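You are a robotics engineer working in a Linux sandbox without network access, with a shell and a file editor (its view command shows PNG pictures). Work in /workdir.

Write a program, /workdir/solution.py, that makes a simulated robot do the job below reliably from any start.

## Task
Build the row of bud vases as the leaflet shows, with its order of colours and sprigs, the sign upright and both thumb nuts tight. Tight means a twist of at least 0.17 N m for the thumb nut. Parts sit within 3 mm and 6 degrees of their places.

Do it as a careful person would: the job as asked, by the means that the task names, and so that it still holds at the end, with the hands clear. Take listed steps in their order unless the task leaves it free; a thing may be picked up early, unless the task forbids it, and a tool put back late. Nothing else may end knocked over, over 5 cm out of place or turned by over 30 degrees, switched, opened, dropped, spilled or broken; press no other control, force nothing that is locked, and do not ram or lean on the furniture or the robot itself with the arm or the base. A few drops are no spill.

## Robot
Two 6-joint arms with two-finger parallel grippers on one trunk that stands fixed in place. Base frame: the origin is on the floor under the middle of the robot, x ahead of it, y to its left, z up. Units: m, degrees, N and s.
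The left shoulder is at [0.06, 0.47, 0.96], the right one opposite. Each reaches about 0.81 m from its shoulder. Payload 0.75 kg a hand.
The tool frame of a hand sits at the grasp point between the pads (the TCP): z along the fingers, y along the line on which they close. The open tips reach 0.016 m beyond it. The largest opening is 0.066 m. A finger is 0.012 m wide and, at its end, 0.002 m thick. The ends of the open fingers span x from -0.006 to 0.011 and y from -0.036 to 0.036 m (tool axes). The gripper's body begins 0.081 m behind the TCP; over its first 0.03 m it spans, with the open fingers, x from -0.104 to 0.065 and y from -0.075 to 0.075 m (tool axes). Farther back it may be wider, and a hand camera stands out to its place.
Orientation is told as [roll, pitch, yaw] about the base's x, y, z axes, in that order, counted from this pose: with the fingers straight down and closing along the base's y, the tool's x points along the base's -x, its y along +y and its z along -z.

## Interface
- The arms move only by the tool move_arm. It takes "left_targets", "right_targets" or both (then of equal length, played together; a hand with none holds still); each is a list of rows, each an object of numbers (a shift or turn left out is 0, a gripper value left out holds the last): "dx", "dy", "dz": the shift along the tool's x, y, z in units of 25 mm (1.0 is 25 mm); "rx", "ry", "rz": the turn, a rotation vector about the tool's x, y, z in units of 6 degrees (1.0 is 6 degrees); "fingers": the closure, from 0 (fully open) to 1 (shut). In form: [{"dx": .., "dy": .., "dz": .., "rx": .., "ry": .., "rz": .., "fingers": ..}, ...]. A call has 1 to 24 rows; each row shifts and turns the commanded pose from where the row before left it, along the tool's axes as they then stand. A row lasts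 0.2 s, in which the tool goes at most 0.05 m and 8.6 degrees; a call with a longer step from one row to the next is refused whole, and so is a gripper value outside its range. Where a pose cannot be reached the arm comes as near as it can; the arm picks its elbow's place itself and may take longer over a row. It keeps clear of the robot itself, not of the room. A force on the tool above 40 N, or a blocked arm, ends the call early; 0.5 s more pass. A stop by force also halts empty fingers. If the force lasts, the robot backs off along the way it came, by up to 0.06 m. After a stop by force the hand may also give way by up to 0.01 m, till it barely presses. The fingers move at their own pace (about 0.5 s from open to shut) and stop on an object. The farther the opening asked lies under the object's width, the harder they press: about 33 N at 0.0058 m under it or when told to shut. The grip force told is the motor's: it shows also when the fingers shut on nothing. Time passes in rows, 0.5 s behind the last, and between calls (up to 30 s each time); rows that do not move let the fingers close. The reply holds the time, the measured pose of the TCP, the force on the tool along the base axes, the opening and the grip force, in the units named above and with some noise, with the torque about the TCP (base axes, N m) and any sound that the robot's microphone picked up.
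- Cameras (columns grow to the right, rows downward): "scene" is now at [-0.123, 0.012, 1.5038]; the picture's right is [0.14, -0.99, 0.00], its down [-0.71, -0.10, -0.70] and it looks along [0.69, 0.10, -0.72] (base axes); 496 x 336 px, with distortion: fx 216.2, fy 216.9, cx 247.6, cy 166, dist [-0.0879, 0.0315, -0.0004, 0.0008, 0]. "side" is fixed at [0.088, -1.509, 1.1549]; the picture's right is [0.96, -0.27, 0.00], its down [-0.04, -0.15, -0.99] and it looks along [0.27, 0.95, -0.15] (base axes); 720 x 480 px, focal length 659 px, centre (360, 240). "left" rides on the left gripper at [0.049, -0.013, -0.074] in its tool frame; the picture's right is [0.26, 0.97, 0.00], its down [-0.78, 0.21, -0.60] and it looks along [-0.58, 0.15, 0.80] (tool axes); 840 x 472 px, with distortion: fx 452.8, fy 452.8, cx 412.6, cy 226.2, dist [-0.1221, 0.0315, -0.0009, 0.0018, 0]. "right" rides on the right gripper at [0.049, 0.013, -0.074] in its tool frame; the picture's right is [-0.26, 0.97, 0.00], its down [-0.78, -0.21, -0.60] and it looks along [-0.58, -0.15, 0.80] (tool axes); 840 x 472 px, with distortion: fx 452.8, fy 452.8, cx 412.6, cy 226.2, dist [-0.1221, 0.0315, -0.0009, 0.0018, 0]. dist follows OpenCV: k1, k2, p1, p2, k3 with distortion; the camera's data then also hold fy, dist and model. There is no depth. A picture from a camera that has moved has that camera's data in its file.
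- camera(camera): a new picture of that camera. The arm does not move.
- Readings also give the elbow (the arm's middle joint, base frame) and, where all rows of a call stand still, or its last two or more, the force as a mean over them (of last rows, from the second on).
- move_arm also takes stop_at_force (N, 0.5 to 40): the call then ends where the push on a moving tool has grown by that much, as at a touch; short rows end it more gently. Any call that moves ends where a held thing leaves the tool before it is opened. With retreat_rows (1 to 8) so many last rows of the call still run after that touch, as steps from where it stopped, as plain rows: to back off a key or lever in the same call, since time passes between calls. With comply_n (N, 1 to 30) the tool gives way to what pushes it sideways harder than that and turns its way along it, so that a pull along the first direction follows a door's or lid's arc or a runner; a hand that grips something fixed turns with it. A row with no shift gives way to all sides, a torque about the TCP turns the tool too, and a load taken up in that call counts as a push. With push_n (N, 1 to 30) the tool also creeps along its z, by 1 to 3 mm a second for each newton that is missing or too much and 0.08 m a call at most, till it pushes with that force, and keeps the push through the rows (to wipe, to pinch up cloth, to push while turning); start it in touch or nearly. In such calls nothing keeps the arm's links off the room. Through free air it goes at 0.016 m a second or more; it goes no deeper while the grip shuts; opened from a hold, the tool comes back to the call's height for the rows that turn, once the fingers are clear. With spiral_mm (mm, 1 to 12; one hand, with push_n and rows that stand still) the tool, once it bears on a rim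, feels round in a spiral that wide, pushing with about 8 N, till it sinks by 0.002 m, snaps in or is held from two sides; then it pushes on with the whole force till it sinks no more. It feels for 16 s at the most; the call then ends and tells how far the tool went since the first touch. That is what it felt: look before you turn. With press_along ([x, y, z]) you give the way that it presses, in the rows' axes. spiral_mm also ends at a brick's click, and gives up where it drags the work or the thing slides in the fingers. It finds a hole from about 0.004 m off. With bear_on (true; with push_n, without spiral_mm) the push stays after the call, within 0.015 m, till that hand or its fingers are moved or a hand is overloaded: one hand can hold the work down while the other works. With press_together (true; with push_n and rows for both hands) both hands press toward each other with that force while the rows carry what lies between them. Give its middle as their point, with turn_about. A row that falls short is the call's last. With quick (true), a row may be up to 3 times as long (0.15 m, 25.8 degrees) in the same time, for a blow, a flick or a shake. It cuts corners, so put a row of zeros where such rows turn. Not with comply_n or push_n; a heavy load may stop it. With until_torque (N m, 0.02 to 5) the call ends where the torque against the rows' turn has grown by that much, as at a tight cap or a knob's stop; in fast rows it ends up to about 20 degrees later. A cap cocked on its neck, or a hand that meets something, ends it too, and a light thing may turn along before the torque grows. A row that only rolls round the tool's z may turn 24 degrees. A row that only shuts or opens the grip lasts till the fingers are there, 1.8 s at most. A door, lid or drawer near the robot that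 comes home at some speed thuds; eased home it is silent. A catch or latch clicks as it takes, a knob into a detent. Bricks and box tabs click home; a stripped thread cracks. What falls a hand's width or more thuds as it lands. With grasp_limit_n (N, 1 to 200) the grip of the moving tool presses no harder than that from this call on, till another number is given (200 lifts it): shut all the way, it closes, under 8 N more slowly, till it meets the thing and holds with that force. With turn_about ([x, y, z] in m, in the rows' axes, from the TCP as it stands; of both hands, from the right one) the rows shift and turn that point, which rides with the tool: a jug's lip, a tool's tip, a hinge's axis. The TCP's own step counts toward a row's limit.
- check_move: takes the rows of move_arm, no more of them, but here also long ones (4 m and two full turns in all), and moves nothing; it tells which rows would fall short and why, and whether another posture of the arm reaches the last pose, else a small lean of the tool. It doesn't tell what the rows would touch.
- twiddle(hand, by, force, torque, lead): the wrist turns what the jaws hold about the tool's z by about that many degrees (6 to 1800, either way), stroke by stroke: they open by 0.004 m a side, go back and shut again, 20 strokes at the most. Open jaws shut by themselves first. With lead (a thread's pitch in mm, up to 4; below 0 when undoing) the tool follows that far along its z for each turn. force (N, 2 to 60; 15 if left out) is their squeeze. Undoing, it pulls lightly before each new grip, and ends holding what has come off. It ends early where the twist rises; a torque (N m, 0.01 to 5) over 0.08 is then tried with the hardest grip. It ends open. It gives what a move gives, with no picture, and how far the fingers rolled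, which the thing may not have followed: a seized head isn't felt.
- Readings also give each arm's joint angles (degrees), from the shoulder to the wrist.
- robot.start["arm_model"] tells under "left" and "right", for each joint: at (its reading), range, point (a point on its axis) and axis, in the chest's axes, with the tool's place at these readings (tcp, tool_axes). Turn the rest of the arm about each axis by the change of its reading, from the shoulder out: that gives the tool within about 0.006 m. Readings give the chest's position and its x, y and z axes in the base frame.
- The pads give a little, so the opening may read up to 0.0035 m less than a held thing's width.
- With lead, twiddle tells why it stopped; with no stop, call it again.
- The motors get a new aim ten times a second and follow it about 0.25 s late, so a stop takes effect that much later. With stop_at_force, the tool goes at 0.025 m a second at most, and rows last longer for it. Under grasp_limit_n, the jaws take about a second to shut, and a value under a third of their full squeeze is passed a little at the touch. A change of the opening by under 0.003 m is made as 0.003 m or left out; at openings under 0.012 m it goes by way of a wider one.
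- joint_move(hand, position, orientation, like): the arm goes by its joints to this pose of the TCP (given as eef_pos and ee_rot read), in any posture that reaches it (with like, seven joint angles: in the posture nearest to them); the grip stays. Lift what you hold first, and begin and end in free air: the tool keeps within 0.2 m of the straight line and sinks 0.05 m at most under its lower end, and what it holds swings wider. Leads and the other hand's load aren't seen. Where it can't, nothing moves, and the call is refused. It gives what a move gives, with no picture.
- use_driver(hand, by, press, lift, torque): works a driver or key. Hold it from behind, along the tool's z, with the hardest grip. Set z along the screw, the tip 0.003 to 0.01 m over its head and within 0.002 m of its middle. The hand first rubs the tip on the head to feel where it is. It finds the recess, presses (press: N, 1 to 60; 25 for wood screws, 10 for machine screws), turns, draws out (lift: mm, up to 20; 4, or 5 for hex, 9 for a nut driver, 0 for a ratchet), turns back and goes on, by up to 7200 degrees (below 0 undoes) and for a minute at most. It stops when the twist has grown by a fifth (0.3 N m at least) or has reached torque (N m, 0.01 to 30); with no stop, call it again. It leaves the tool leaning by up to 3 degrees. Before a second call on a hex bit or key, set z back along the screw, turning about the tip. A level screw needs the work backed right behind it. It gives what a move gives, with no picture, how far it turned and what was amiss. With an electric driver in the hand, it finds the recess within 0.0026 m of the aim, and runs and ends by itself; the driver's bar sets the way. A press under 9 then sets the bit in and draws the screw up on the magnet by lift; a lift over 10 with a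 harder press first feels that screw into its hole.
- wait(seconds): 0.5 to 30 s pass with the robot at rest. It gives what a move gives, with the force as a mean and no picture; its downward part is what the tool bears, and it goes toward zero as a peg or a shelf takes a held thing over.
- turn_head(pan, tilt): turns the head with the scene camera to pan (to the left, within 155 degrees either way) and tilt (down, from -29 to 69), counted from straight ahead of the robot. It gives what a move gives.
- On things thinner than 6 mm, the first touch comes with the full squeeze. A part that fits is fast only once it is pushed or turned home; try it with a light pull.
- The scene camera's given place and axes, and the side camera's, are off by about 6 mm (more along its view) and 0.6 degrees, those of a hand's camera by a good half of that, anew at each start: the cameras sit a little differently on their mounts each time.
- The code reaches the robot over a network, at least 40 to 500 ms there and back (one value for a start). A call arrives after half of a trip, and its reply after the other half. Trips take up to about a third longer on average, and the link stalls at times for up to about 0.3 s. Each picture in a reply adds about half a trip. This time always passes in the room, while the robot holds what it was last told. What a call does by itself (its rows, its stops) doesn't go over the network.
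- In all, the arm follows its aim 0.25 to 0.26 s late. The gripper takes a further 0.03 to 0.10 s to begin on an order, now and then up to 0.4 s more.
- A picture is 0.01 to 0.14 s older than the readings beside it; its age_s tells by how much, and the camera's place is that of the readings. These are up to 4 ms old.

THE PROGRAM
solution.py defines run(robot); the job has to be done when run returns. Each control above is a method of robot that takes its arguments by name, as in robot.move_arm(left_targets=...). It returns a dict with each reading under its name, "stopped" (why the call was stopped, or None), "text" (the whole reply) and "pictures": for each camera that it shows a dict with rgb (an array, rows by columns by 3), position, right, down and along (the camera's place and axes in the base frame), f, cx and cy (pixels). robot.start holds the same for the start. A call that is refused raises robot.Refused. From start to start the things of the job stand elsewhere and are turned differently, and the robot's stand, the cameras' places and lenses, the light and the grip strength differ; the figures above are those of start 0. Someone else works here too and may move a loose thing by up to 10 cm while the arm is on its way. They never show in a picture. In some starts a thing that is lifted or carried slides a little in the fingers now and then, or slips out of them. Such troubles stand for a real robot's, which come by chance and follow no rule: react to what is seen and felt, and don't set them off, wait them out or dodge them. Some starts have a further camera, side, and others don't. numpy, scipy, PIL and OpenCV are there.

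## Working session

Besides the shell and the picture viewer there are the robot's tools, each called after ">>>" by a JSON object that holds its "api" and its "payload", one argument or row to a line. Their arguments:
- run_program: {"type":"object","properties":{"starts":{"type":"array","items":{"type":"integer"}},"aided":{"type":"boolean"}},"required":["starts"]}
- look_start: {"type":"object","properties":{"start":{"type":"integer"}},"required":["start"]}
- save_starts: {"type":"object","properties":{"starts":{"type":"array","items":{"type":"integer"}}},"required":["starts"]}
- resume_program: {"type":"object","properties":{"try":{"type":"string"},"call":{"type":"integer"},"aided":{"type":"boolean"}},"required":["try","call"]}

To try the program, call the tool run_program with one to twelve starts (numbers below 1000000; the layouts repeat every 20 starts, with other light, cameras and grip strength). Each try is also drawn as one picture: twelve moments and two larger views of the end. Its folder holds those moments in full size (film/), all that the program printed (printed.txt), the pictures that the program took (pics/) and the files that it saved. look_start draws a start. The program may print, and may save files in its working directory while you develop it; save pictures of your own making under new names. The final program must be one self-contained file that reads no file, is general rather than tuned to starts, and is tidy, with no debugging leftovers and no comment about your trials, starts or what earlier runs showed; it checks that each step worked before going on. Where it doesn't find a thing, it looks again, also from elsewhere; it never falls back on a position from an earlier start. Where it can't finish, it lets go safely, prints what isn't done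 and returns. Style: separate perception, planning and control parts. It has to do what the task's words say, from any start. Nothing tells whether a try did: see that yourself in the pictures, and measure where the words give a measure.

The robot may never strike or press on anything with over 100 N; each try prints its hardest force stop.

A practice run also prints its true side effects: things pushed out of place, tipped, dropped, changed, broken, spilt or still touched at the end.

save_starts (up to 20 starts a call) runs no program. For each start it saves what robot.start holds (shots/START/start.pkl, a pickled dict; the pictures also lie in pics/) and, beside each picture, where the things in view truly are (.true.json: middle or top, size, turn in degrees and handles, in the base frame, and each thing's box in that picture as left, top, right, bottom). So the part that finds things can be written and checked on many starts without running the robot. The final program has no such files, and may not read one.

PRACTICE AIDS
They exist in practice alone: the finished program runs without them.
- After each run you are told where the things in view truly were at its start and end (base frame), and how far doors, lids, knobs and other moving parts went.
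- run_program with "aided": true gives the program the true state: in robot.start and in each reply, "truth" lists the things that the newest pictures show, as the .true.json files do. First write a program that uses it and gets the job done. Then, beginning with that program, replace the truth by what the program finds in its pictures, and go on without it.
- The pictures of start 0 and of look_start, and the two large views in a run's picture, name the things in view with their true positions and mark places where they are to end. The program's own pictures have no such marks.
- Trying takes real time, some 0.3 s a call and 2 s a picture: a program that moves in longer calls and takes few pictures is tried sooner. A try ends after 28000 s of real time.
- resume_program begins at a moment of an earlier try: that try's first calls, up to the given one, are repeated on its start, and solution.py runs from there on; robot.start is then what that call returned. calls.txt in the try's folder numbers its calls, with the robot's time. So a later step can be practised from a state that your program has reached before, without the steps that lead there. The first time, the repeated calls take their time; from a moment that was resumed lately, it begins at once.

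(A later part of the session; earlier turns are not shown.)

```bash
cd /workdir; cat src/a_math.py src/b_shape.py src/c_kinematics.py src/d_kit.py
```

```text
import itertools
from dataclasses import dataclass
from functools import cache, partial

import cv2
import numpy as np
from scipy.spatial import ConvexHull
from scipy.spatial.transform import Rotation

# =====================================================================================
# Rigid-body helpers
# =====================================================================================

MM = 0.001
DEG = np.pi / 180
X, Y, Z = np.eye(3)
FINGERS_DOWN = np.diag([-1.0, 1.0, -1.0])


def unit(v):
    v = np.asarray(v, float)
    return v / np.maximum(np.linalg.norm(v, axis=-1, keepdims=True), 1e-12)


def length(v):
    return float(np.linalg.norm(v))


def rotation(vector):
    return cv2.Rodrigues(np.asarray(vector, float))[0]


def rotation_vector(matrix):
    return Rotation.from_matrix(matrix[:3, :3]).as_rotvec()


def wrap(angle, period=2 * np.pi):
    return (angle + period / 2) % period - period / 2


def pose(position=(0, 0, 0), axes=None):
    result = np.eye(4)
    result[:3, 3] = position
    if axes is not None:
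        result[:3, :3] = axes
    return result


def level_pose(x, y, z, yaw=0.0):
    return pose((x, y, z), rotation(Z * yaw))


def inverse(frame):
    return pose(-frame[:3, :3].T @ frame[:3, 3], frame[:3, :3].T)


def carry(frame, points):
    return np.asarray(points, float) @ frame[:3, :3].T + frame[:3, 3]


def shifted(frame, offset):
    return pose(frame[:3, 3] + offset, frame[:3, :3])


def yaw_of(frame):
    return float(np.arctan2(frame[1, 0], frame[0, 0]))


def tilt_of(frame):
    return float(np.arccos(np.clip(frame[2, 2], -1, 1)))


def difference(goal, frame):
    """Shift and turn, in the outer axes, that take frame to goal."""
    return np.r_[goal[:3, 3] - frame[:3, 3], rotation_vector(goal[:3, :3] @ frame[:3, :3].T)]


def displaced(frame, step):
    return pose(frame[:3, 3] + step[:3], rotation(step[3:]) @ frame[:3, :3])


def blend(start, goal, share):
    return displaced(start, difference(goal, start) * share)


def twist_map(frame):
    """Takes a small shift and turn in the frame's axes to one about the outer origin."""
    result = np.zeros((6, 6))
    result[:3, :3] = result[3:, 3:] = frame[:3, :3]
    result[:3, 3:] = np.cross(frame[:3, 3], frame[:3, :3].T).T
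    return result


def spread(shift_mm, turn_deg):
    """Six standard deviations; either half is one number or one for each axis."""
    return np.r_[np.ones(3) * shift_mm * MM, np.ones(3) * turn_deg * DEG]


def sliding(shift_mm, turn_deg):
    """The spread of a thing that stays flat on its support."""
    return spread((shift_mm, shift_mm, 0.02 * shift_mm), (0, 0, turn_deg))


def lattice(*axes):
    return np.stack(np.meshgrid(*axes, indexing="ij"), -1).reshape(-1, len(axes))


def around(reach, step):
    count = int(reach / step + 1e-6)
    return np.arange(-count, count + 1) * step


# =====================================================================================
# Shapes: the edges that a thing shows, and the solids with which it hides other things
# =====================================================================================

class Shape:
    """Built from boxes, flat loops and turned profiles; all sizes are given in millimetres."""

    def __init__(self, spacing=1.5):
        self.spacing = spacing
        self.edge_count = 0
        self.creases = np.zeros((0, 14))  # point, tangent, two face normals, edge number, step
        self.turned = np.zeros((0, 6))    # radius, height, their slopes, edge number, step
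        self.hulls = []                   # outward planes of each convex solid
        self.drums = []                   # radius, bottom, top
        self.corners = np.zeros((0, 3))
        self.patches = []                 # colour, points that show it

    @property
    def middle(self):
        return (self.corners.min(0) + self.corners.max(0)) / 2

    @property
    def size(self):
        """The radius of a ball about the middle that holds all of it."""
        return length(np.ptp(self.corners, axis=0)) / 2

    def _add(self, points, tangents, face_a, face_b, step):
        columns = [points * MM, tangents, face_a, face_b, [self.edge_count, step * MM]]
        rows = np.hstack([np.broadcast_to(c, (len(points), np.shape(c)[-1])) for c in columns])
        self.creases = np.vstack([self.creases, rows])
        self.edge_count += 1

    def line(self, start, end, face_a=Z, face_b=Z):
        start, end = np.array(start, float), np.array(end, float)
        count = int(length(end - start) / self.spacing + 1.37)
        shares = (np.arange(count)[:, None] + 0.5) / count
        self._add(start + shares * (end - start), unit(end - start), face_a, face_b,
                  length(end - start) / count)
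        return self

    def rectangle(self, x, y, z, size_x, size_y):
        corners = [(x + a * size_x / 2, y + b * size_y / 2, z)
                   for a, b in ((-1, -1), (1, -1), (1, 1), (-1, 1))]
        for start, end in zip(corners, corners[1:] + corners[:1]):
            self.line(start, end)
        return self

    def circle(self, x, y, z, radius, face=Z, wall=False):
        count = max(12, int(2 * np.pi * radius / self.spacing))
        angles = np.arange(count) * 2 * np.pi / count
        outward = np.c_[np.cos(angles), np.sin(angles), np.zeros(count)]
        self._add(outward * radius + (x, y, z), np.cross(Z, outward), face,
                  outward if wall else face, 2 * np.pi * radius / count)
        return self

    def box(self, x, y, size_x, size_y, bottom, top, edges=("top", "sides", "bottom")):
        middle = np.array([x, y, (bottom + top) / 2])
        half = np.array([size_x, size_y, top - bottom]) / 2
        self.hull(middle + lattice((-1, 1), (-1, 1), (-1, 1)) * half)
        walls = [X, Y, -X, -Y]
        pairs = {"top": [(wall, Z) for wall in walls], "bottom": [(wall, -Z) for wall in walls],
                 "sides": list(zip(walls, walls[1:] + walls[:1]))}
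        for face_a, face_b in (pair for name in edges for pair in pairs[name]):
            centre = middle + (face_a + face_b) * half
            along = np.cross(face_a, face_b) * half
            self.line(centre - along, centre + along, face_a, face_b)
        return self

    def profile(self, points):
        """A surface turned about z through (radius, height) points, from the bottom up."""
        points = np.array(points, float)
        for start, end in zip(points, points[1:]):
            count = int(length(end - start) / self.spacing + 1.37)
            shares = (np.arange(count)[:, None] + 0.5) / count
            rest = [*unit(end - start), self.edge_count, length(end - start) / count * MM]
            rows = np.c_[(start + shares * (end - start)) * MM, np.tile(rest, (count, 1))]
            self.turned = np.vstack([self.turned, rows])
            self.drum(min(start[0], end[0]), start[1], end[1])
        self.edge_count += 2
        return self

    def drum(self, radius, bottom, top):
        self.drums.append((radius * MM, bottom * MM, top * MM))
        angles, heights = lattice(np.arange(8) * np.pi / 4, (bottom, top)).T
        rims = np.c_[radius * np.cos(angles), radius * np.sin(angles), heights]
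        self.corners = np.vstack([self.corners, rims * MM])
        return self

    def hull(self, corners):
        corners = np.array(corners) * MM
        self.hulls.append(np.unique(ConvexHull(corners).equations.round(6), axis=0))
        self.corners = np.vstack([self.corners, corners])
        return self

    def patch(self, colour, xs, ys, zs):
        self.patches.append((colour, lattice(xs, ys, zs) * MM))
        return self

    def surface(self):
        """Points spread over the outside."""
        sides = [self.outline(eye)[0][::6] for eye in (X + Z / 9, Y - Z / 9, -X - Y)]
        return np.vstack([self.corners, *sides])

    def outline(self, eye):
        """Points, tangents, edge numbers and spacings of the edges that face the eye."""
        sight = unit(eye - self.creases[:, :3])
        facing = np.maximum((sight * self.creases[:, 6:9]).sum(1),
                            (sight * self.creases[:, 9:12]).sum(1))
        parts = [self.creases[facing > 0.08][:, [0, 1, 2, 3, 4, 5, 12, 13]]]
        radius, height, out, up, number, step = self.turned.T
        cosine = (radius + (eye[2] - height) * out / up) / max(length(eye[:2]), 1e-6)
        for side in (0, 1):
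            angle = np.arctan2(eye[1], eye[0]) + (2 * side - 1) * np.arccos(np.clip(cosine, -1, 1))
            cos, sin = np.cos(angle), np.sin(angle)
            points = np.c_[radius * cos, radius * sin, height]
            tangents = unit(np.cross(np.c_[up * cos, up * sin, -out], eye - points))
            parts.append(np.c_[points, tangents, number + side, step][np.abs(cosine) < 0.97])
        rows = np.vstack(parts)
        return rows[:, :3], rows[:, 3:6], rows[:, 6].astype(int), rows[:, 7]

    def hides(self, eye, points, margin):
        """Which points lie behind the solids, grown by margin, as seen from the eye."""
        rays = points - eye
        rays[np.abs(rays) < 1e-9] = 1e-9
        hidden = np.zeros(len(points), bool)
        for planes in self.hulls:
            rate = rays @ planes[:, :3].T + 1e-12
            crossing = (margin - planes[:, :3] @ eye - planes[:, 3]) / rate
            enter = np.where(rate < 0, crossing, -np.inf).max(1)
            leave = np.where(rate > 0, crossing, np.inf).min(1)
            hidden |= (enter < np.minimum(leave, 1)) & (leave > 0)
        square = (rays[:, :2] ** 2).sum(1)
        nearest = -(rays[:, :2] @ eye[:2]) / square
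        miss = eye[:2] @ eye[:2] - nearest ** 2 * square
        for radius, bottom, top in self.drums:
            half = np.sqrt(np.maximum((radius + margin) ** 2 - miss, 0) / square)
            a, b = (bottom - margin - eye[2]) / rays[:, 2], (top + margin - eye[2]) / rays[:, 2]
            enter = np.maximum(nearest - half, np.minimum(a, b))
            leave = np.minimum(nearest + half, np.maximum(a, b))
            hidden |= (enter < np.minimum(leave, 1)) & (leave > 0)
        return hidden

    def gaps(self, points):
        """About how far each point lies outside the solids; below zero inside."""
        gaps = [(points @ planes[:, :3].T + planes[:, 3]).max(1) for planes in self.hulls]
        radial, height = np.hypot(points[:, 0], points[:, 1]), points[:, 2]
        gaps += [np.maximum(radial - radius, np.maximum(bottom - height, height - top))
                 for radius, bottom, top in self.drums]
        return np.min(gaps, axis=0)


# =====================================================================================
# The robot's build
# =====================================================================================

SIDES = {"left": 1, "right": -1}
SHOULDER = np.array([0.06, 0.47, 0.96])
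FULL_OPENING = 0.066
HAND_CAMERA_PLACE = np.array([0.049, -0.013, -0.074])
HAND_CAMERA_DOWN = np.array([-0.7757, 0.2054, -0.5968])
HAND_CAMERA_ALONG = np.array([-0.5770, 0.1528, 0.8023])
# Least and greatest corners, in mm along the tool's axes: slide, camera, bracket and wrist.
GRIPPER_BLOCKS = (((-28, -75, -100), (20, 75, -73)), ((20, -24, -92), (63, 24, -70)),
                  ((-104, -25, -135), (-35, 25, -85)), ((-35, -30, -230), (28, 30, -100)))


def hand_camera_mount(side):
    mirror = (1, SIDES[side], 1)
    along = unit(HAND_CAMERA_ALONG * mirror)
    right = unit(np.cross(HAND_CAMERA_DOWN * mirror, along))
    return pose(HAND_CAMERA_PLACE * mirror, np.c_[right, np.cross(along, right), along])


def finger_sections(sign):
    """Corners of a finger's tip, root, knuckle and heel in mm, y counted from its pad."""
    sections = [[(-1.1, 0, 16), (9, 0, 16), (9, 1.6, 16), (-1.1, 1.6, 16)],
                [(-19.2, 4.9, -36), (18.8, 5.6, -36), (18.8, 26, -36), (-19.2, 23, -36)],
                [(-27, 6, -46), (27, 6, -46), (27, 27.5, -46), (-27, 27.5, -46)],
                [(-25, 7, -70), (25, 7, -70), (25, 27.5, -70), (-25, 27.5, -70)]]
    return np.array(sections) * (1, sign, 1)


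def finger_shape(sign):
    tip, root, knuckle, heel = finger_sections(sign)
    faces = unit(np.cross(root - tip, np.roll(root, -1, axis=0) - tip)) * sign
    shape = Shape(0.7).hull([*tip, *root]).hull([*root, *knuckle, *heel])
    for k in range(4):
        shape.line(tip[k], tip[k] + 0.85 * (root[k] - tip[k]), faces[k], faces[k - 1])
    return shape.line(tip[0], tip[1], faces[0], Z)


def gripper_shape():
    shape = Shape()
    for low, high in GRIPPER_BLOCKS:
        shape.hull(lattice(*zip(low, high)))
    return shape


def platform_shape():
    shape = Shape().box(-60, 0, 480, 1300, 760, 840, ())
    for y in (-470, 470):
        shape.box(60, y, 170, 170, 840, 1000, ())
    return shape


class Chain:
    """An arm from its shoulder: waist, shoulder, elbow, forearm roll, wrist pitch, wrist roll."""

    AXES = (Z, Y, Y, Z, Y, Z)
    LINKS = np.array([(0, 0, 0), (0.05955, 0, 0.3), (0, 0, 0.2), (0, 0, 0.1),
                      (0, 0, 0.1048), (0, 0, 0.095)])
    WEIGHTS = ((1, 0.5, 9.8), (2, 1.0, 7.8), (5, 0.0, 8.8))  # link, share of its length, newtons

    def __init__(self, angles):
        self.angles = np.array(angles, float)
        turn, self.axes, self.joints = np.eye(3), np.zeros((6, 3)), np.zeros((7, 3))
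        for k, (axis, link) in enumerate(zip(self.AXES, self.LINKS)):
            self.axes[k] = turn @ axis
            turn = turn @ rotation(axis * angles[k])
            self.joints[k + 1] = self.joints[k] + turn @ link
        self.tool = pose(self.joints[6], turn)

    def jacobian(self, point):
        return np.c_[np.cross(self.axes, point - self.joints[:6]), self.axes].T

    def loads(self):
        """The torque of the arm's own weight on each joint."""
        torques = np.zeros(6)
        for link, share, weight in self.WEIGHTS:
            place = self.joints[link] * (1 - share) + self.joints[link + 1] * share
            torques[:link + 1] -= weight * self.jacobian(place)[2, :link + 1]
        return torques

    @classmethod
    def solve(cls, tool):
        """Joint angles for a tool pose; out of reach, those of the stretched arm."""
        upper, fore, hand = (length(cls.LINKS[part].sum(0)) for part in np.s_[:2, 2:4, 4:])
        crook = np.arctan2(cls.LINKS[1, 0], cls.LINKS[1, 2])
        wrist = tool[:3, 3] - hand * tool[:3, 2]
        waist = np.arctan2(wrist[1], wrist[0])
        bend = np.arccos(np.clip((wrist @ wrist - upper ** 2 - fore ** 2) / (2 * upper * fore), -1, 1))
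        lean = (np.arctan2(length(wrist[:2]), wrist[2])
                - np.arctan2(fore * np.sin(bend), upper + fore * np.cos(bend)))
        rest = (rotation(Z * waist) @ rotation(Y * (lean + bend))).T @ tool[:3, :3]
        return np.array([waist, lean - crook, bend + crook, np.arctan2(rest[1, 2], rest[0, 2]),
                         np.arccos(np.clip(rest[2, 2], -1, 1)), np.arctan2(rest[2, 1], -rest[2, 0])])


# =====================================================================================
# The kit: sizes of its parts and of the tray it comes on, and the leaflet's order
# =====================================================================================

VASE_COLOURS = ("red", "orange", "white", "green", "blue", "purple")  # from the left
SPRIG_SEATS = {"money plant": (0, 2, 4), "flower": (1, 3, 5)}

# In millimetres. The base's x points away from its sign slot, its y to the left.
TRAY_HEIGHT, REST_HEIGHT = 6, 14
BASE_HEIGHT, ROW_X, SLOT_X = 24, 12, -31
SEAT_YS = (135, 81, 27, -27, -81, -135)
SOCKET_YS = (177, -177)
SEAT_DEPTH, SOCKET_DEPTH, SLOT_DEPTH = 9, 18, 9
POST_SHOULDER, POST_HEIGHT, VASE_HEIGHT, RAIL_HEIGHT, SIGN_HEIGHT = 82.5, 100, 94, 10, 30
VASE_FLOOR, NUT_TRAVEL = 6, 6

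# How each kind of part can rest on a level top: its pitch in degrees, the height of its middle
# in millimetres, and the turns about the vertical that look different.
RESTS = {
    "base": ((0, 12, range(-45, 46, 3)),),
    "rail": ((0, 5, range(-90, 90, 3)), (0, 5 + REST_HEIGHT, range(-30, 31, 3))),
    "post": ((0, 50, range(-45, 45, 15)), (90, 8.8, range(0, 360, 8))),
    "vase": ((0, 47, (0,)), (90, 19.9, range(0, 360, 10))),
    "sign": ((0, 15, range(-90, 90, 10)), (90, 2.5, range(-90, 90, 10))),
    "nut": ((0, 8, (0,)), (180, 8, (0,)), (90, 12, range(0, 360, 20))),
    "sprig": ((84, 11, range(0, 360, 4)),),
}

# Log ratios red/green and blue/green, and log brightness against the tray's wood.
COLOURS = {
    "pine": (0.14, -0.26, 0.0), "walnut": (0.24, -0.22, -0.62), "brass": (0.24, -0.9, -0.45),
    "red": (1.1, 0.12, -0.8), "orange": (0.69, -0.75, -0.62), "white": (0.04, -0.05, 0.0),
    "green": (-0.52, -0.74, -0.7), "blue": (-0.68, 0.62, -0.62), "purple": (0.46, 0.72, -0.66),
    "yellow": (0.12, -1.45, -0.33), "leaf": (-0.26, -0.72, -0.87), "cream": (0.09, -0.17, -0.15),
}


def resting(part, pitch, height, turn):
    """The pose of a part that rests with its middle over the origin."""
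    axes = rotation(Z * turn * DEG) @ rotation(Y * pitch * DEG)
    return pose(Z * height * MM, axes) @ pose(-part.shape.middle)


def tray_shape():
    shape = Shape(3).box(0, 0, 339, 859, -TRAY_HEIGHT, 0, ("top",))
    return shape.patch("pine", (-150, 145), np.linspace(-400, 400, 9), (0,))


def rack_shapes():
    """The racks on the tray, each with its place in the tray's axes."""
    rests = Shape()
    for y in (-108, 108):
        rests.box(0, y, 70, 11.8, 0, REST_HEIGHT, ("top",))
    return {"post rack": (Shape().box(0, 0, 44, 130, 0, 16, ("top", "bottom")), (-45, -305)),
            "sprig rack": (Shape().box(0, 0, 110, 170, 0, 40), (80, -315)),
            "sign rack": (Shape().box(0, 0, 30, 98.5, 0, 8, ("top", "bottom")), (-125, 320)),
            "rail rack": (rests, (50, 0))}


def surroundings_shape():
    """Room to stay out of: the table, and the leaflet leaning behind the tray."""
    shape = Shape().box(0, 0, 900, 1600, -100, -TRAY_HEIGHT, ())
    return shape.hull([(x, y, z) for x, z in ((170, 0), (400, 0), (400, 300), (290, 300))
                       for y in (-270, 270)])


def clutter_shape():
    """Room beside the tray that other things may take up."""
    return Shape().box(0, 630, 500, 380, -100, 60, ()).box(0, -630, 500, 380, -100, 60, ())


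def base_shape():
    shape = Shape().box(0, 0, 90, 400, 0, BASE_HEIGHT).rectangle(SLOT_X, 0, BASE_HEIGHT, 6.8, 71.6)
    for y in SEAT_YS:
        shape.circle(ROW_X, y, BASE_HEIGHT, 20.75)
    for y in SOCKET_YS:
        shape.rectangle(ROW_X, y, BASE_HEIGHT, 18.7, 18.7)
    return shape.patch("walnut", (-36, 36), np.linspace(-190, 190, 9), (BASE_HEIGHT - 2,))


def rail_shape():
    shape = Shape().box(0, 0, 38, 390, 0, RAIL_HEIGHT)
    for radius, ys in ((11, SEAT_YS), (3.9, SOCKET_YS)):
        for y in ys:
            shape.circle(0, y, RAIL_HEIGHT, radius)
    return shape.patch("walnut", (-12, 12), (-188, -108, -54, 0, 54, 108, 188), (RAIL_HEIGHT - 2,))


def post_shape():
    shape = Shape(1).box(0, 0, 17.6, 17.6, 0, POST_SHOULDER)
    shape.profile([(2.9, POST_SHOULDER), (2.9, POST_HEIGHT - 2)])
    shape.drum(2, POST_SHOULDER, POST_HEIGHT)
    return shape.patch("walnut", (-3, 3), (-3, 3), (35, 50, 65, 77))


def vase_shape(colour):
    shape = Shape(1)
    shape.profile([(19.85, 4), (19.85, 54), (19.2, 57), (18.2, 60), (15.5, 63), (8.8, 68.5)])
    shape.profile([(8.8, 68.5), (8.65, 87)]).profile([(9.1, 89), (9.1, 92.5)])
    shape.drum(8.3, 60, VASE_HEIGHT).drum(19, 0, 4)
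    shape.circle(0, 0, VASE_HEIGHT, 6.4).circle(0, 0, 1, 19.55, -Z, wall=True)
    return shape.patch(colour, (-9, 9), (-9, 9), (14, 32, 50)).patch(colour, (0,), (0,), (66, 76, 86))


def sign_shape():
    shape = Shape(1).box(0, 0, 4.9, 69.6, 0, SIGN_HEIGHT)
    return shape.patch("cream", (0,), (-31, -15, 0, 15, 31), (SIGN_HEIGHT - 2,))


def nut_shape():
    shape = Shape(0.8).profile([(12.05, 0), (12.05, 11.5), (10.4, 16)])
    for height in (0, 11.3):
        shape.circle(0, 0, height, 11.9, -Z, wall=True)
    shape.circle(0, 0, 16, 10.4)
    return shape.patch("brass", (-4, 4), (-4, 4), (6, 10))


def sprig_shape(kind):
    shape = Shape(1).patch("leaf", (0,), (0,), np.linspace(45, 120, 8))
    if kind == "flower":
        shape.profile([(2, 1), (2, 140)]).drum(19, 141, 148)
        return shape.patch("yellow", (-8, 8), (-8, 8), (145,))
    shape.profile([(2, 1), (2, 124)]).drum(8, 124, 140).drum(13, 140, 155).drum(19, 155, 172)
    return shape.patch("leaf", (-5, 5), (-5, 5), (148,))
```

```bash
cd /workdir; cat src/e_world.py src/f_picture.py src/h_eyes.py
```

```text
# =====================================================================================
# World model: the poses of the robot's and the kit's parts, with one joint covariance
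# =====================================================================================

class Body:
    """A rigid thing with an uncertain pose, given in the axes of the body that carries it."""

    def __init__(self, world, name, shape=None, parent=None, local=None, doubt=np.zeros(6)):
        self.world, self.name, self.shape, self.parent = world, name, shape, parent
        self.located = local is not None
        self.local = np.eye(4) if local is None else local
        self.slots = world.allocate(doubt)
        world.bodies.append(self)

    @property
    def pose(self):
        return self.local if self.parent is None else self.parent.pose @ self.local

    @property
    def kind(self):
        return self.name.split()[-1]

    @property
    def position(self):
        return self.pose[:3, 3]

    @property
    def middle(self):
        return carry(self.pose, self.shape.middle)

    @property
    def held(self):
        return isinstance(self.parent, Hand)

    @property
    def known(self):
        return self.located and (self.parent is None or self.parent.known)

    def at(self, x, y, z):
        """The pose of a point given in millimetres in this body's axes."""
        return self.pose @ pose(np.array([x, y, z]) * MM)

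    def rides_on(self, other):
        return self is other or (self.parent is not None and self.parent.rides_on(other))

    def twists(self):
        """How this body moves with each number of the world's state."""
        result = np.zeros((6, len(self.world.covariance)))
        result[:, self.slots] = twist_map(self.pose)
        return result if self.parent is None else result + self.parent.twists()

    def state(self):
        return self.parent, self.local, self.located

    def restore(self, state):
        self.parent, self.local, self.located = state

    def correct(self, change):
        step = change[self.slots]
        self.local = self.local @ pose(step[:3], rotation(step[3:]))


class Hand(Body):
    """The true tool frame: the joint readings, corrected for zero offsets and flex under load."""

    OFFSET_DOUBT = np.array([1.5, 0.8, 0.8, 3.0, 3.0, 3.0]) * DEG
    FLEX_DOUBT = np.array([0, 0.1, 0.1, 0.2, 0.2, 0]) * DEG
    SLOP = spread(0.25, 0.06)

    def __init__(self, world, side):
        self.side = side
        self.shoulder = SHOULDER * (1, SIDES[side], 1)
        stand = Body(world, f"{side} stand", local=pose(self.shoulder), doubt=spread(6, (0.5, 0.5, 0)))
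        super().__init__(world, f"{side} hand", gripper_shape(), stand, np.eye(4), self.SLOP)
        self.error_slots = world.allocate(np.r_[self.OFFSET_DOUBT, self.FLEX_DOUBT])
        self.errors = np.zeros(12)
        self.readings, self.loads, self.opening = np.zeros(6), np.zeros(6), FULL_OPENING
        self.chain = Chain(self.readings)
        self.camera = Body(world, side, None, self, hand_camera_mount(side), spread(3, 0.3))
        self.fingers = {sign: Body(world, f"{side} finger", finger_shape(sign), self, np.eye(4))
                        for sign in (1, -1)}

    @property
    def pose(self):
        return self.parent.pose @ self.chain.tool @ self.local

    @property
    def solids(self):
        return [self, *self.fingers.values()]

    def read(self, told_pose, opening):
        self.readings = Chain.solve(shifted(told_pose, -self.shoulder))
        self.loads, self.opening = Chain(self.readings).loads(), opening
        self._bend()
        self.world.put(self, self.parent, np.eye(4), self.SLOP)
        for sign, finger in self.fingers.items():
            self.world.put(finger, self, pose(Y * sign * opening / 2), spread((0.1, 0.25, 0.1), 0.1))

    def angles_for(self, tool):
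        """The true joint angles that put the tool at a pose."""
        return Chain.solve(inverse(self.parent.pose) @ tool)

    def tool_at(self, angles):
        return self.parent.pose @ Chain(angles).tool

    def misreading(self, loads):
        return self.errors[:6] + self.errors[6:] * loads

    def twists(self):
        result = super().twists()
        joints = twist_map(self.parent.pose) @ self.chain.jacobian(np.zeros(3))
        result[:, self.error_slots] = np.c_[joints, joints * self.loads]
        return result

    def state(self):
        return super().state(), self.errors

    def restore(self, state):
        super().restore(state[0])
        self.errors = state[1]
        self._bend()

    def correct(self, change):
        super().correct(change)
        self.errors = self.errors + change[self.error_slots]
        self._bend()

    def _bend(self):
        self.chain = Chain(self.readings + self.misreading(self.loads))


class World:
    def __init__(self):
        self.bodies, self.covariance = [], np.zeros((0, 0))
        self.hands = {side: Hand(self, side) for side in SIDES}
        self.platform = Body(self, "platform", platform_shape(), local=np.eye(4))
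        self.head = Body(self, "head", local=np.eye(4))
        self.scene_camera = Body(self, "scene", None, self.head, np.eye(4), spread((7, 7, 18), 0.5))
        self.tray = Body(self, "tray", tray_shape())
        self.racks = {name: Body(self, name, shape, self.tray, level_pose(x * MM, y * MM, 0),
                                 spread((0.3, 0.3, 0.1), (0, 0, 0.1)))
                      for name, (shape, (x, y)) in rack_shapes().items()}
        self.surroundings = Body(self, "surroundings", surroundings_shape(), self.tray, np.eye(4))
        self.clutter = Body(self, "clutter", clutter_shape(), self.tray, np.eye(4))
        self.base = Body(self, "base", base_shape())
        self.rail = Body(self, "rail", rail_shape())
        self.sign = Body(self, "sign", sign_shape())
        self.posts = [Body(self, "post", post_shape()) for _ in SOCKET_YS]
        self.nuts = [Body(self, "nut", nut_shape()) for _ in SOCKET_YS]
        self.vases = [Body(self, f"{colour} vase", vase_shape(colour)) for colour in VASE_COLOURS]
        self.sprigs = [Body(self, f"{kind} sprig", sprig_shape(kind))
                       for kind, seats in SPRIG_SEATS.items() for _ in seats]
        self.parts = [self.base, self.rail, self.sign, *self.posts, *self.nuts, *self.vases,
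                      *self.sprigs]

    def things(self):
        """All located bodies other than the robot's."""
        return [body for body in (self.tray, *self.racks.values(), *self.parts) if body.known]

    def riders(self, carrier):
        """A body and all that it carries."""
        return [body for body in self.things() if body.rides_on(carrier)]

    def lost(self):
        return [part for part in self.parts if not part.located]

    def other(self, hand):
        return next(other for other in self.hands.values() if other is not hand)

    def held_by(self, hand):
        return next((part for part in self.parts if part.located and part.parent is hand), None)

    def top_under(self, places, part):
        """The height at which a part would rest at each place, all in the tray's axes."""
        heights = np.full(len(places), -TRAY_HEIGHT * MM)
        for body in (self.tray, self.base, self.racks["post rack"], self.racks["sprig rack"]):
            if body.known and body.shape.size > 1.1 * part.shape.size:
                local = carry(inverse(body.pose) @ self.tray.pose, places)
                corner = body.shape.corners.max(0)
                heights[(np.abs(local[:, :2]) < corner[:2]).all(1)] = corner[2]
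        return heights

    def allocate(self, doubt):
        first = len(self.covariance)
        self.covariance = np.pad(self.covariance, (0, len(doubt)))
        self.covariance[first:, first:] = np.diag(doubt ** 2)
        return slice(first, first + len(doubt))

    def put(self, body, parent, local, doubt, about=None):
        """Gives a body a new carrier and pose, and forgets what was known of the old one."""
        body.parent, body.local, body.located = parent, local, True
        self.covariance[body.slots] = self.covariance[:, body.slots] = 0
        self.unsettle(body, doubt, about)

    def unsettle(self, body, doubt, about=None):
        """Adds doubt to a body's pose, given in its own axes or in those of the frame about."""
        spans = twist_map(np.eye(4) if about is None else inverse(body.pose) @ about) * doubt
        self.covariance[body.slots, body.slots] += spans @ spans.T

    def doubt(self, body, reference, point):
        """Standard deviations of a point of a body, and of its turn, against a reference body."""
        twists = twist_map(pose(-point)) @ (body.twists() - reference.twists())
        return np.sqrt(np.maximum(np.diag(twists @ self.covariance @ twists.T), 0))

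    def own_doubt(self, body):
        """How far a body's points may lie from where its carrier is thought to have them."""
        variances = np.diag(self.covariance)[body.slots]
        return float(np.sqrt(variances[:3].max() + variances[3:].max() * body.shape.size ** 2))

    def state(self):
        return [body.state() for body in self.bodies], self.covariance.copy()

    def restore(self, state, change=None):
        self.covariance = state[1].copy()
        for body, saved in zip(self.bodies, state[0]):
            body.restore(saved)
            if change is not None:
                body.correct(change)


# =====================================================================================
# Perception: pictures
# =====================================================================================

class Picture:
    """One camera picture with its lens and its colour gradients."""

    DIRECTIONS = 8
    USUAL_PINE_TONE = np.array([5.13, 4.99, 4.73])

    def __init__(self, data):
        self.rgb = np.ascontiguousarray(data["rgb"])
        self.height, self.width = self.rgb.shape[:2]
        self.focal = np.array([data["f"], data.get("fy", data["f"])], float)
        self.centre = np.array([data["cx"], data["cy"]], float)
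        self.distortion = np.array(data.get("dist", np.zeros(5)), float)
        axes = np.array([data["right"], data["down"], data["along"]], float).T
        self.told_pose = pose(data["position"], Rotation.from_matrix(axes).as_matrix())
        self.smooth = cv2.GaussianBlur(self.rgb.astype(np.float32), (0, 0), 0.8)
        self.slope_x = cv2.Sobel(self.smooth, cv2.CV_32F, 1, 0, scale=1 / 8)
        self.slope_y = cv2.Sobel(self.smooth, cv2.CV_32F, 0, 1, scale=1 / 8)
        grain = np.median(np.linalg.norm(self.slope_x[::3, ::3], axis=2))
        self.faintest = max(1.0, 2.2 * float(grain))
        self.free = np.zeros((self.height, self.width), np.uint8)
        self.free[3:-3, 3:-3] = 1
        self.tones = np.log(self.smooth + 12)
        self.pine_tone = self.USUAL_PINE_TONE
        self._nearness = {}

    def project(self, points):
        """Pixels of points in the camera's axes; what is out of sight lands far outside."""
        depth = np.maximum(points[..., 2], 1e-4)
        x, y = np.clip(points[..., 0] / depth, -3, 3), np.clip(points[..., 1] / depth, -3, 3)
        k1, k2, p1, p2, k3 = self.distortion
        r2 = np.minimum(x * x + y * y, 2.6)
        gain = 1 + r2 * (k1 + r2 * (k2 + r2 * k3))
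        bent = np.stack([x * gain + 2 * p1 * x * y + p2 * (r2 + 2 * x * x),
                         y * gain + 2 * p2 * x * y + p1 * (r2 + 2 * y * y)], -1)
        return bent * self.focal + self.centre

    def rays(self, pixels):
        flat = (np.asarray(pixels, float).reshape(-1, 1, 2) - self.centre) / self.focal
        straight = cv2.undistortPoints(flat, np.eye(3), self.distortion).reshape(-1, 2)
        return unit(np.c_[straight, np.ones(len(straight))])

    def cells(self, pixels):
        """Row and column indices of pixels, held within the picture's rim."""
        return (np.clip(np.rint(pixels[..., 1]), 0, self.height - 1).astype(int),
                np.clip(np.rint(pixels[..., 0]), 0, self.width - 1).astype(int))

    def shows(self, pixels):
        return self.free[self.cells(pixels)] > 0

    def likeness(self, pixels, colour):
        """From 0 to 1: how well the pixels show a colour, with the tray's wood as the standard."""
        tones = self.tones[self.cells(pixels)] - self.pine_tone
        tint, brightness = np.array(COLOURS[colour][:2]), COLOURS[colour][2]
        miss = tones[..., ::2] - tones[..., 1:2] + COLOURS["pine"][:2] - tint
        paler = miss @ unit(tint) / (0.06 + 0.35 * length(tint))
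        other_hue = miss @ (unit(tint)[::-1] * (1, -1)) / (0.06 + 0.12 * length(tint))
        lighter = (tones.mean(-1) - brightness) / 0.35
        return np.exp(-0.25 * (paler ** 2 + other_hue ** 2 + lighter ** 2))

    def edges_across(self, pixels, normals, reach, keep=4):
        """Offsets along the normals, and clearness from 0 to 1, of the edges near the pixels."""
        steps = np.arange(-reach - 1, reach + 2)
        grid = (pixels[:, None] + steps[None, :, None] * normals[:, None]).astype(np.float32)
        sideways = (1.5 * normals[:, None, ::-1] * (1, -1)).astype(np.float32)
        slope_x, slope_y = (sum(cv2.remap(slope, grid + k * sideways, None, cv2.INTER_LINEAR)
                                for k in (-1, 0, 1)) / 3 for slope in (self.slope_x, self.slope_y))
        nx, ny = normals[:, 0, None, None], normals[:, 1, None, None]
        across = np.linalg.norm(slope_x * nx + slope_y * ny, axis=2)
        along = np.linalg.norm(slope_y * nx - slope_x * ny, axis=2)[:, 1:-1]
        before, here, after = across[:, :-2], across[:, 1:-1], across[:, 2:]
        peak = (here > before) & (here >= after) & self.shows(grid[:, 1:-1])
        peak &= (here > self.faintest) & (along < 0.4 * here + 0.3 * self.faintest)
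        clearness = np.where(peak, here / (here + 4 * self.faintest), 0)
        offsets = steps[1:-1] + 0.5 * (before - after) / np.minimum(before - 2 * here + after, -1e-6)
        best = np.argsort(-clearness, axis=1)[:, :keep]
        return (np.take_along_axis(np.where(peak, offsets, 0), best, 1),
                np.take_along_axis(clearness, best, 1))

    def nearness(self, pixels, normals, slack):
        """From 0 to 1: how near each pixel lies to an edge that runs the right way."""
        if slack not in self._nearness:
            self._nearness[slack] = np.exp(-0.5 * (self._edge_distances() / slack) ** 2)
        return self._nearness[slack][(self._direction(normals[..., 0], normals[..., 1]),
                                      *self.cells(pixels))]

    def _direction(self, x, y):
        return np.rint(np.arctan2(y, x) * self.DIRECTIONS / np.pi).astype(int) % self.DIRECTIONS

    def _edge_distances(self):
        channel = (self.slope_x ** 2 + self.slope_y ** 2).argmax(2)[..., None]
        x, y = (np.take_along_axis(s, channel, 2)[..., 0] for s in (self.slope_x, self.slope_y))
        edges = cv2.Canny((x * 16).astype(np.int16), (y * 16).astype(np.int16),
                          14 * self.faintest, 28 * self.faintest, L2gradient=True)
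        edges = (edges > 0) & (self.free > 0)
        angle = np.arctan2(y, x)
        layers = []
        for k in range(self.DIRECTIONS):
            alike = np.abs(wrap(angle - k * np.pi / self.DIRECTIONS, np.pi)) < 20 * DEG
            layers.append(cv2.distanceTransform((~(edges & alike)).astype(np.uint8), cv2.DIST_L2, 3))
        return np.minimum(layers, 100)


# =====================================================================================
# Perception: looking at the scene
# =====================================================================================

def rockings(part):
    """Spreads of a part that may have shifted on its support, and leaned over, by a little."""
    return [spread((by, by, 0.1), by * MM / max(part.shape.size, 0.04) / DEG) for by in (2, 5)]


class Eyes:
    def __init__(self, link, world):
        self.link, self.world = link, world

    def look(self, hand, at_fingers=False):
        for sprig in self.world.sprigs:  # they stand loosely, and their lean drifts
            self.world.unsettle(sprig, spread(0, (0.12, 0.12, 0)))
        view = View(self.world, hand.camera, self.link.picture(hand.side))
        if at_fingers:
            view.fit(list(hand.fingers.values()))
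        view.mask(hand.fingers.values())
        view.mask(self.world.other(hand).solids, 3 * MM)
        view.fit_all()
        return view

    def track(self, hand):
        """A look that also follows the tray or the base, if it has been nudged."""
        view = self.look(hand)
        for carrier in (self.world.tray, self.world.base):
            riders = [body for body in self.world.riders(carrier) if body.kind != "sprig"]
            if sum(view.evidence[body].samples for body in riders) > 150 and view.agreement(riders) < 0.5:
                view.refit(carrier, (sliding(3, 0.7), sliding(12, 2)), gain=0.2)
                log("TRACK", carrier.name, d6(difference(carrier.local, np.eye(4))), view.agreement(riders))
        return view

    def find_tray(self):
        world = self.world
        view = View(world, world.scene_camera, self.link.picture("scene"))
        attitudes = [level_pose(0, 0, 0, yaw) for yaw in around(12 * DEG, 3 * DEG)]
        places = lattice(np.arange(0.35, 0.75, 0.012), around(0.2, 0.012), np.arange(0.69, 0.82, 0.03))
        if view.search(world.tray, None, attitudes, places, spread(100, (0, 0, 5))):
            view.balance_colours()
        return view

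    def expect_in_racks(self):
        world, racks = self.world, self.world.racks
        for post, y in zip(world.posts, (40, -40)):
            world.put(post, racks["post rack"], pose(Y * y * MM), spread((0.7, 0.7, 0.1), (1, 1, 2)))
        world.put(world.sign, racks["sign rack"], np.eye(4), spread((0.5, 0.7, 0.1), (0.2, 1.5, 0.7)))
        world.put(world.rail, racks["rail rack"], pose(Z * REST_HEIGHT * MM), sliding(1.5, 0.5))
        rack = racks["sprig rack"]
        for sprig, (x, y) in zip(world.sprigs, lattice((35, -35), (-60, 0, 60))):
            world.put(sprig, rack, level_pose(x * MM, y * MM, 0),
                      spread((0.8, 0.8, 0.1), (2.5, 2.5, 0)), rack.at(x, y, 25))

    def find(self, view, part, upright=False):
        """Searches a picture for a part that rests on the tray or the table."""
        world, step = self.world, 0.008 if part.kind in ("base", "rail") else 0.003
        attitudes = [resting(part, pitch, height, turn) for pitch, height, turns in RESTS[part.kind]
                     if pitch == 0 or not upright for turn in turns]
        places = lattice(np.arange(-0.34, 0.2, step), around(0.55 - part.shape.size, step), (0,))
        pixels = view.pixels(carry(world.tray.pose, places + Z * part.shape.middle / 2))
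        places = places[view.picture.shows(pixels)]
        if not upright:
            places[:, 2] = world.top_under(places, part)
        doubt = spread(6, 5) if part.kind == "sprig" else sliding(2 * step / MM, 4)
        return view.search(part, world.tray, attitudes, places, doubt, 4 if upright else 10)
```

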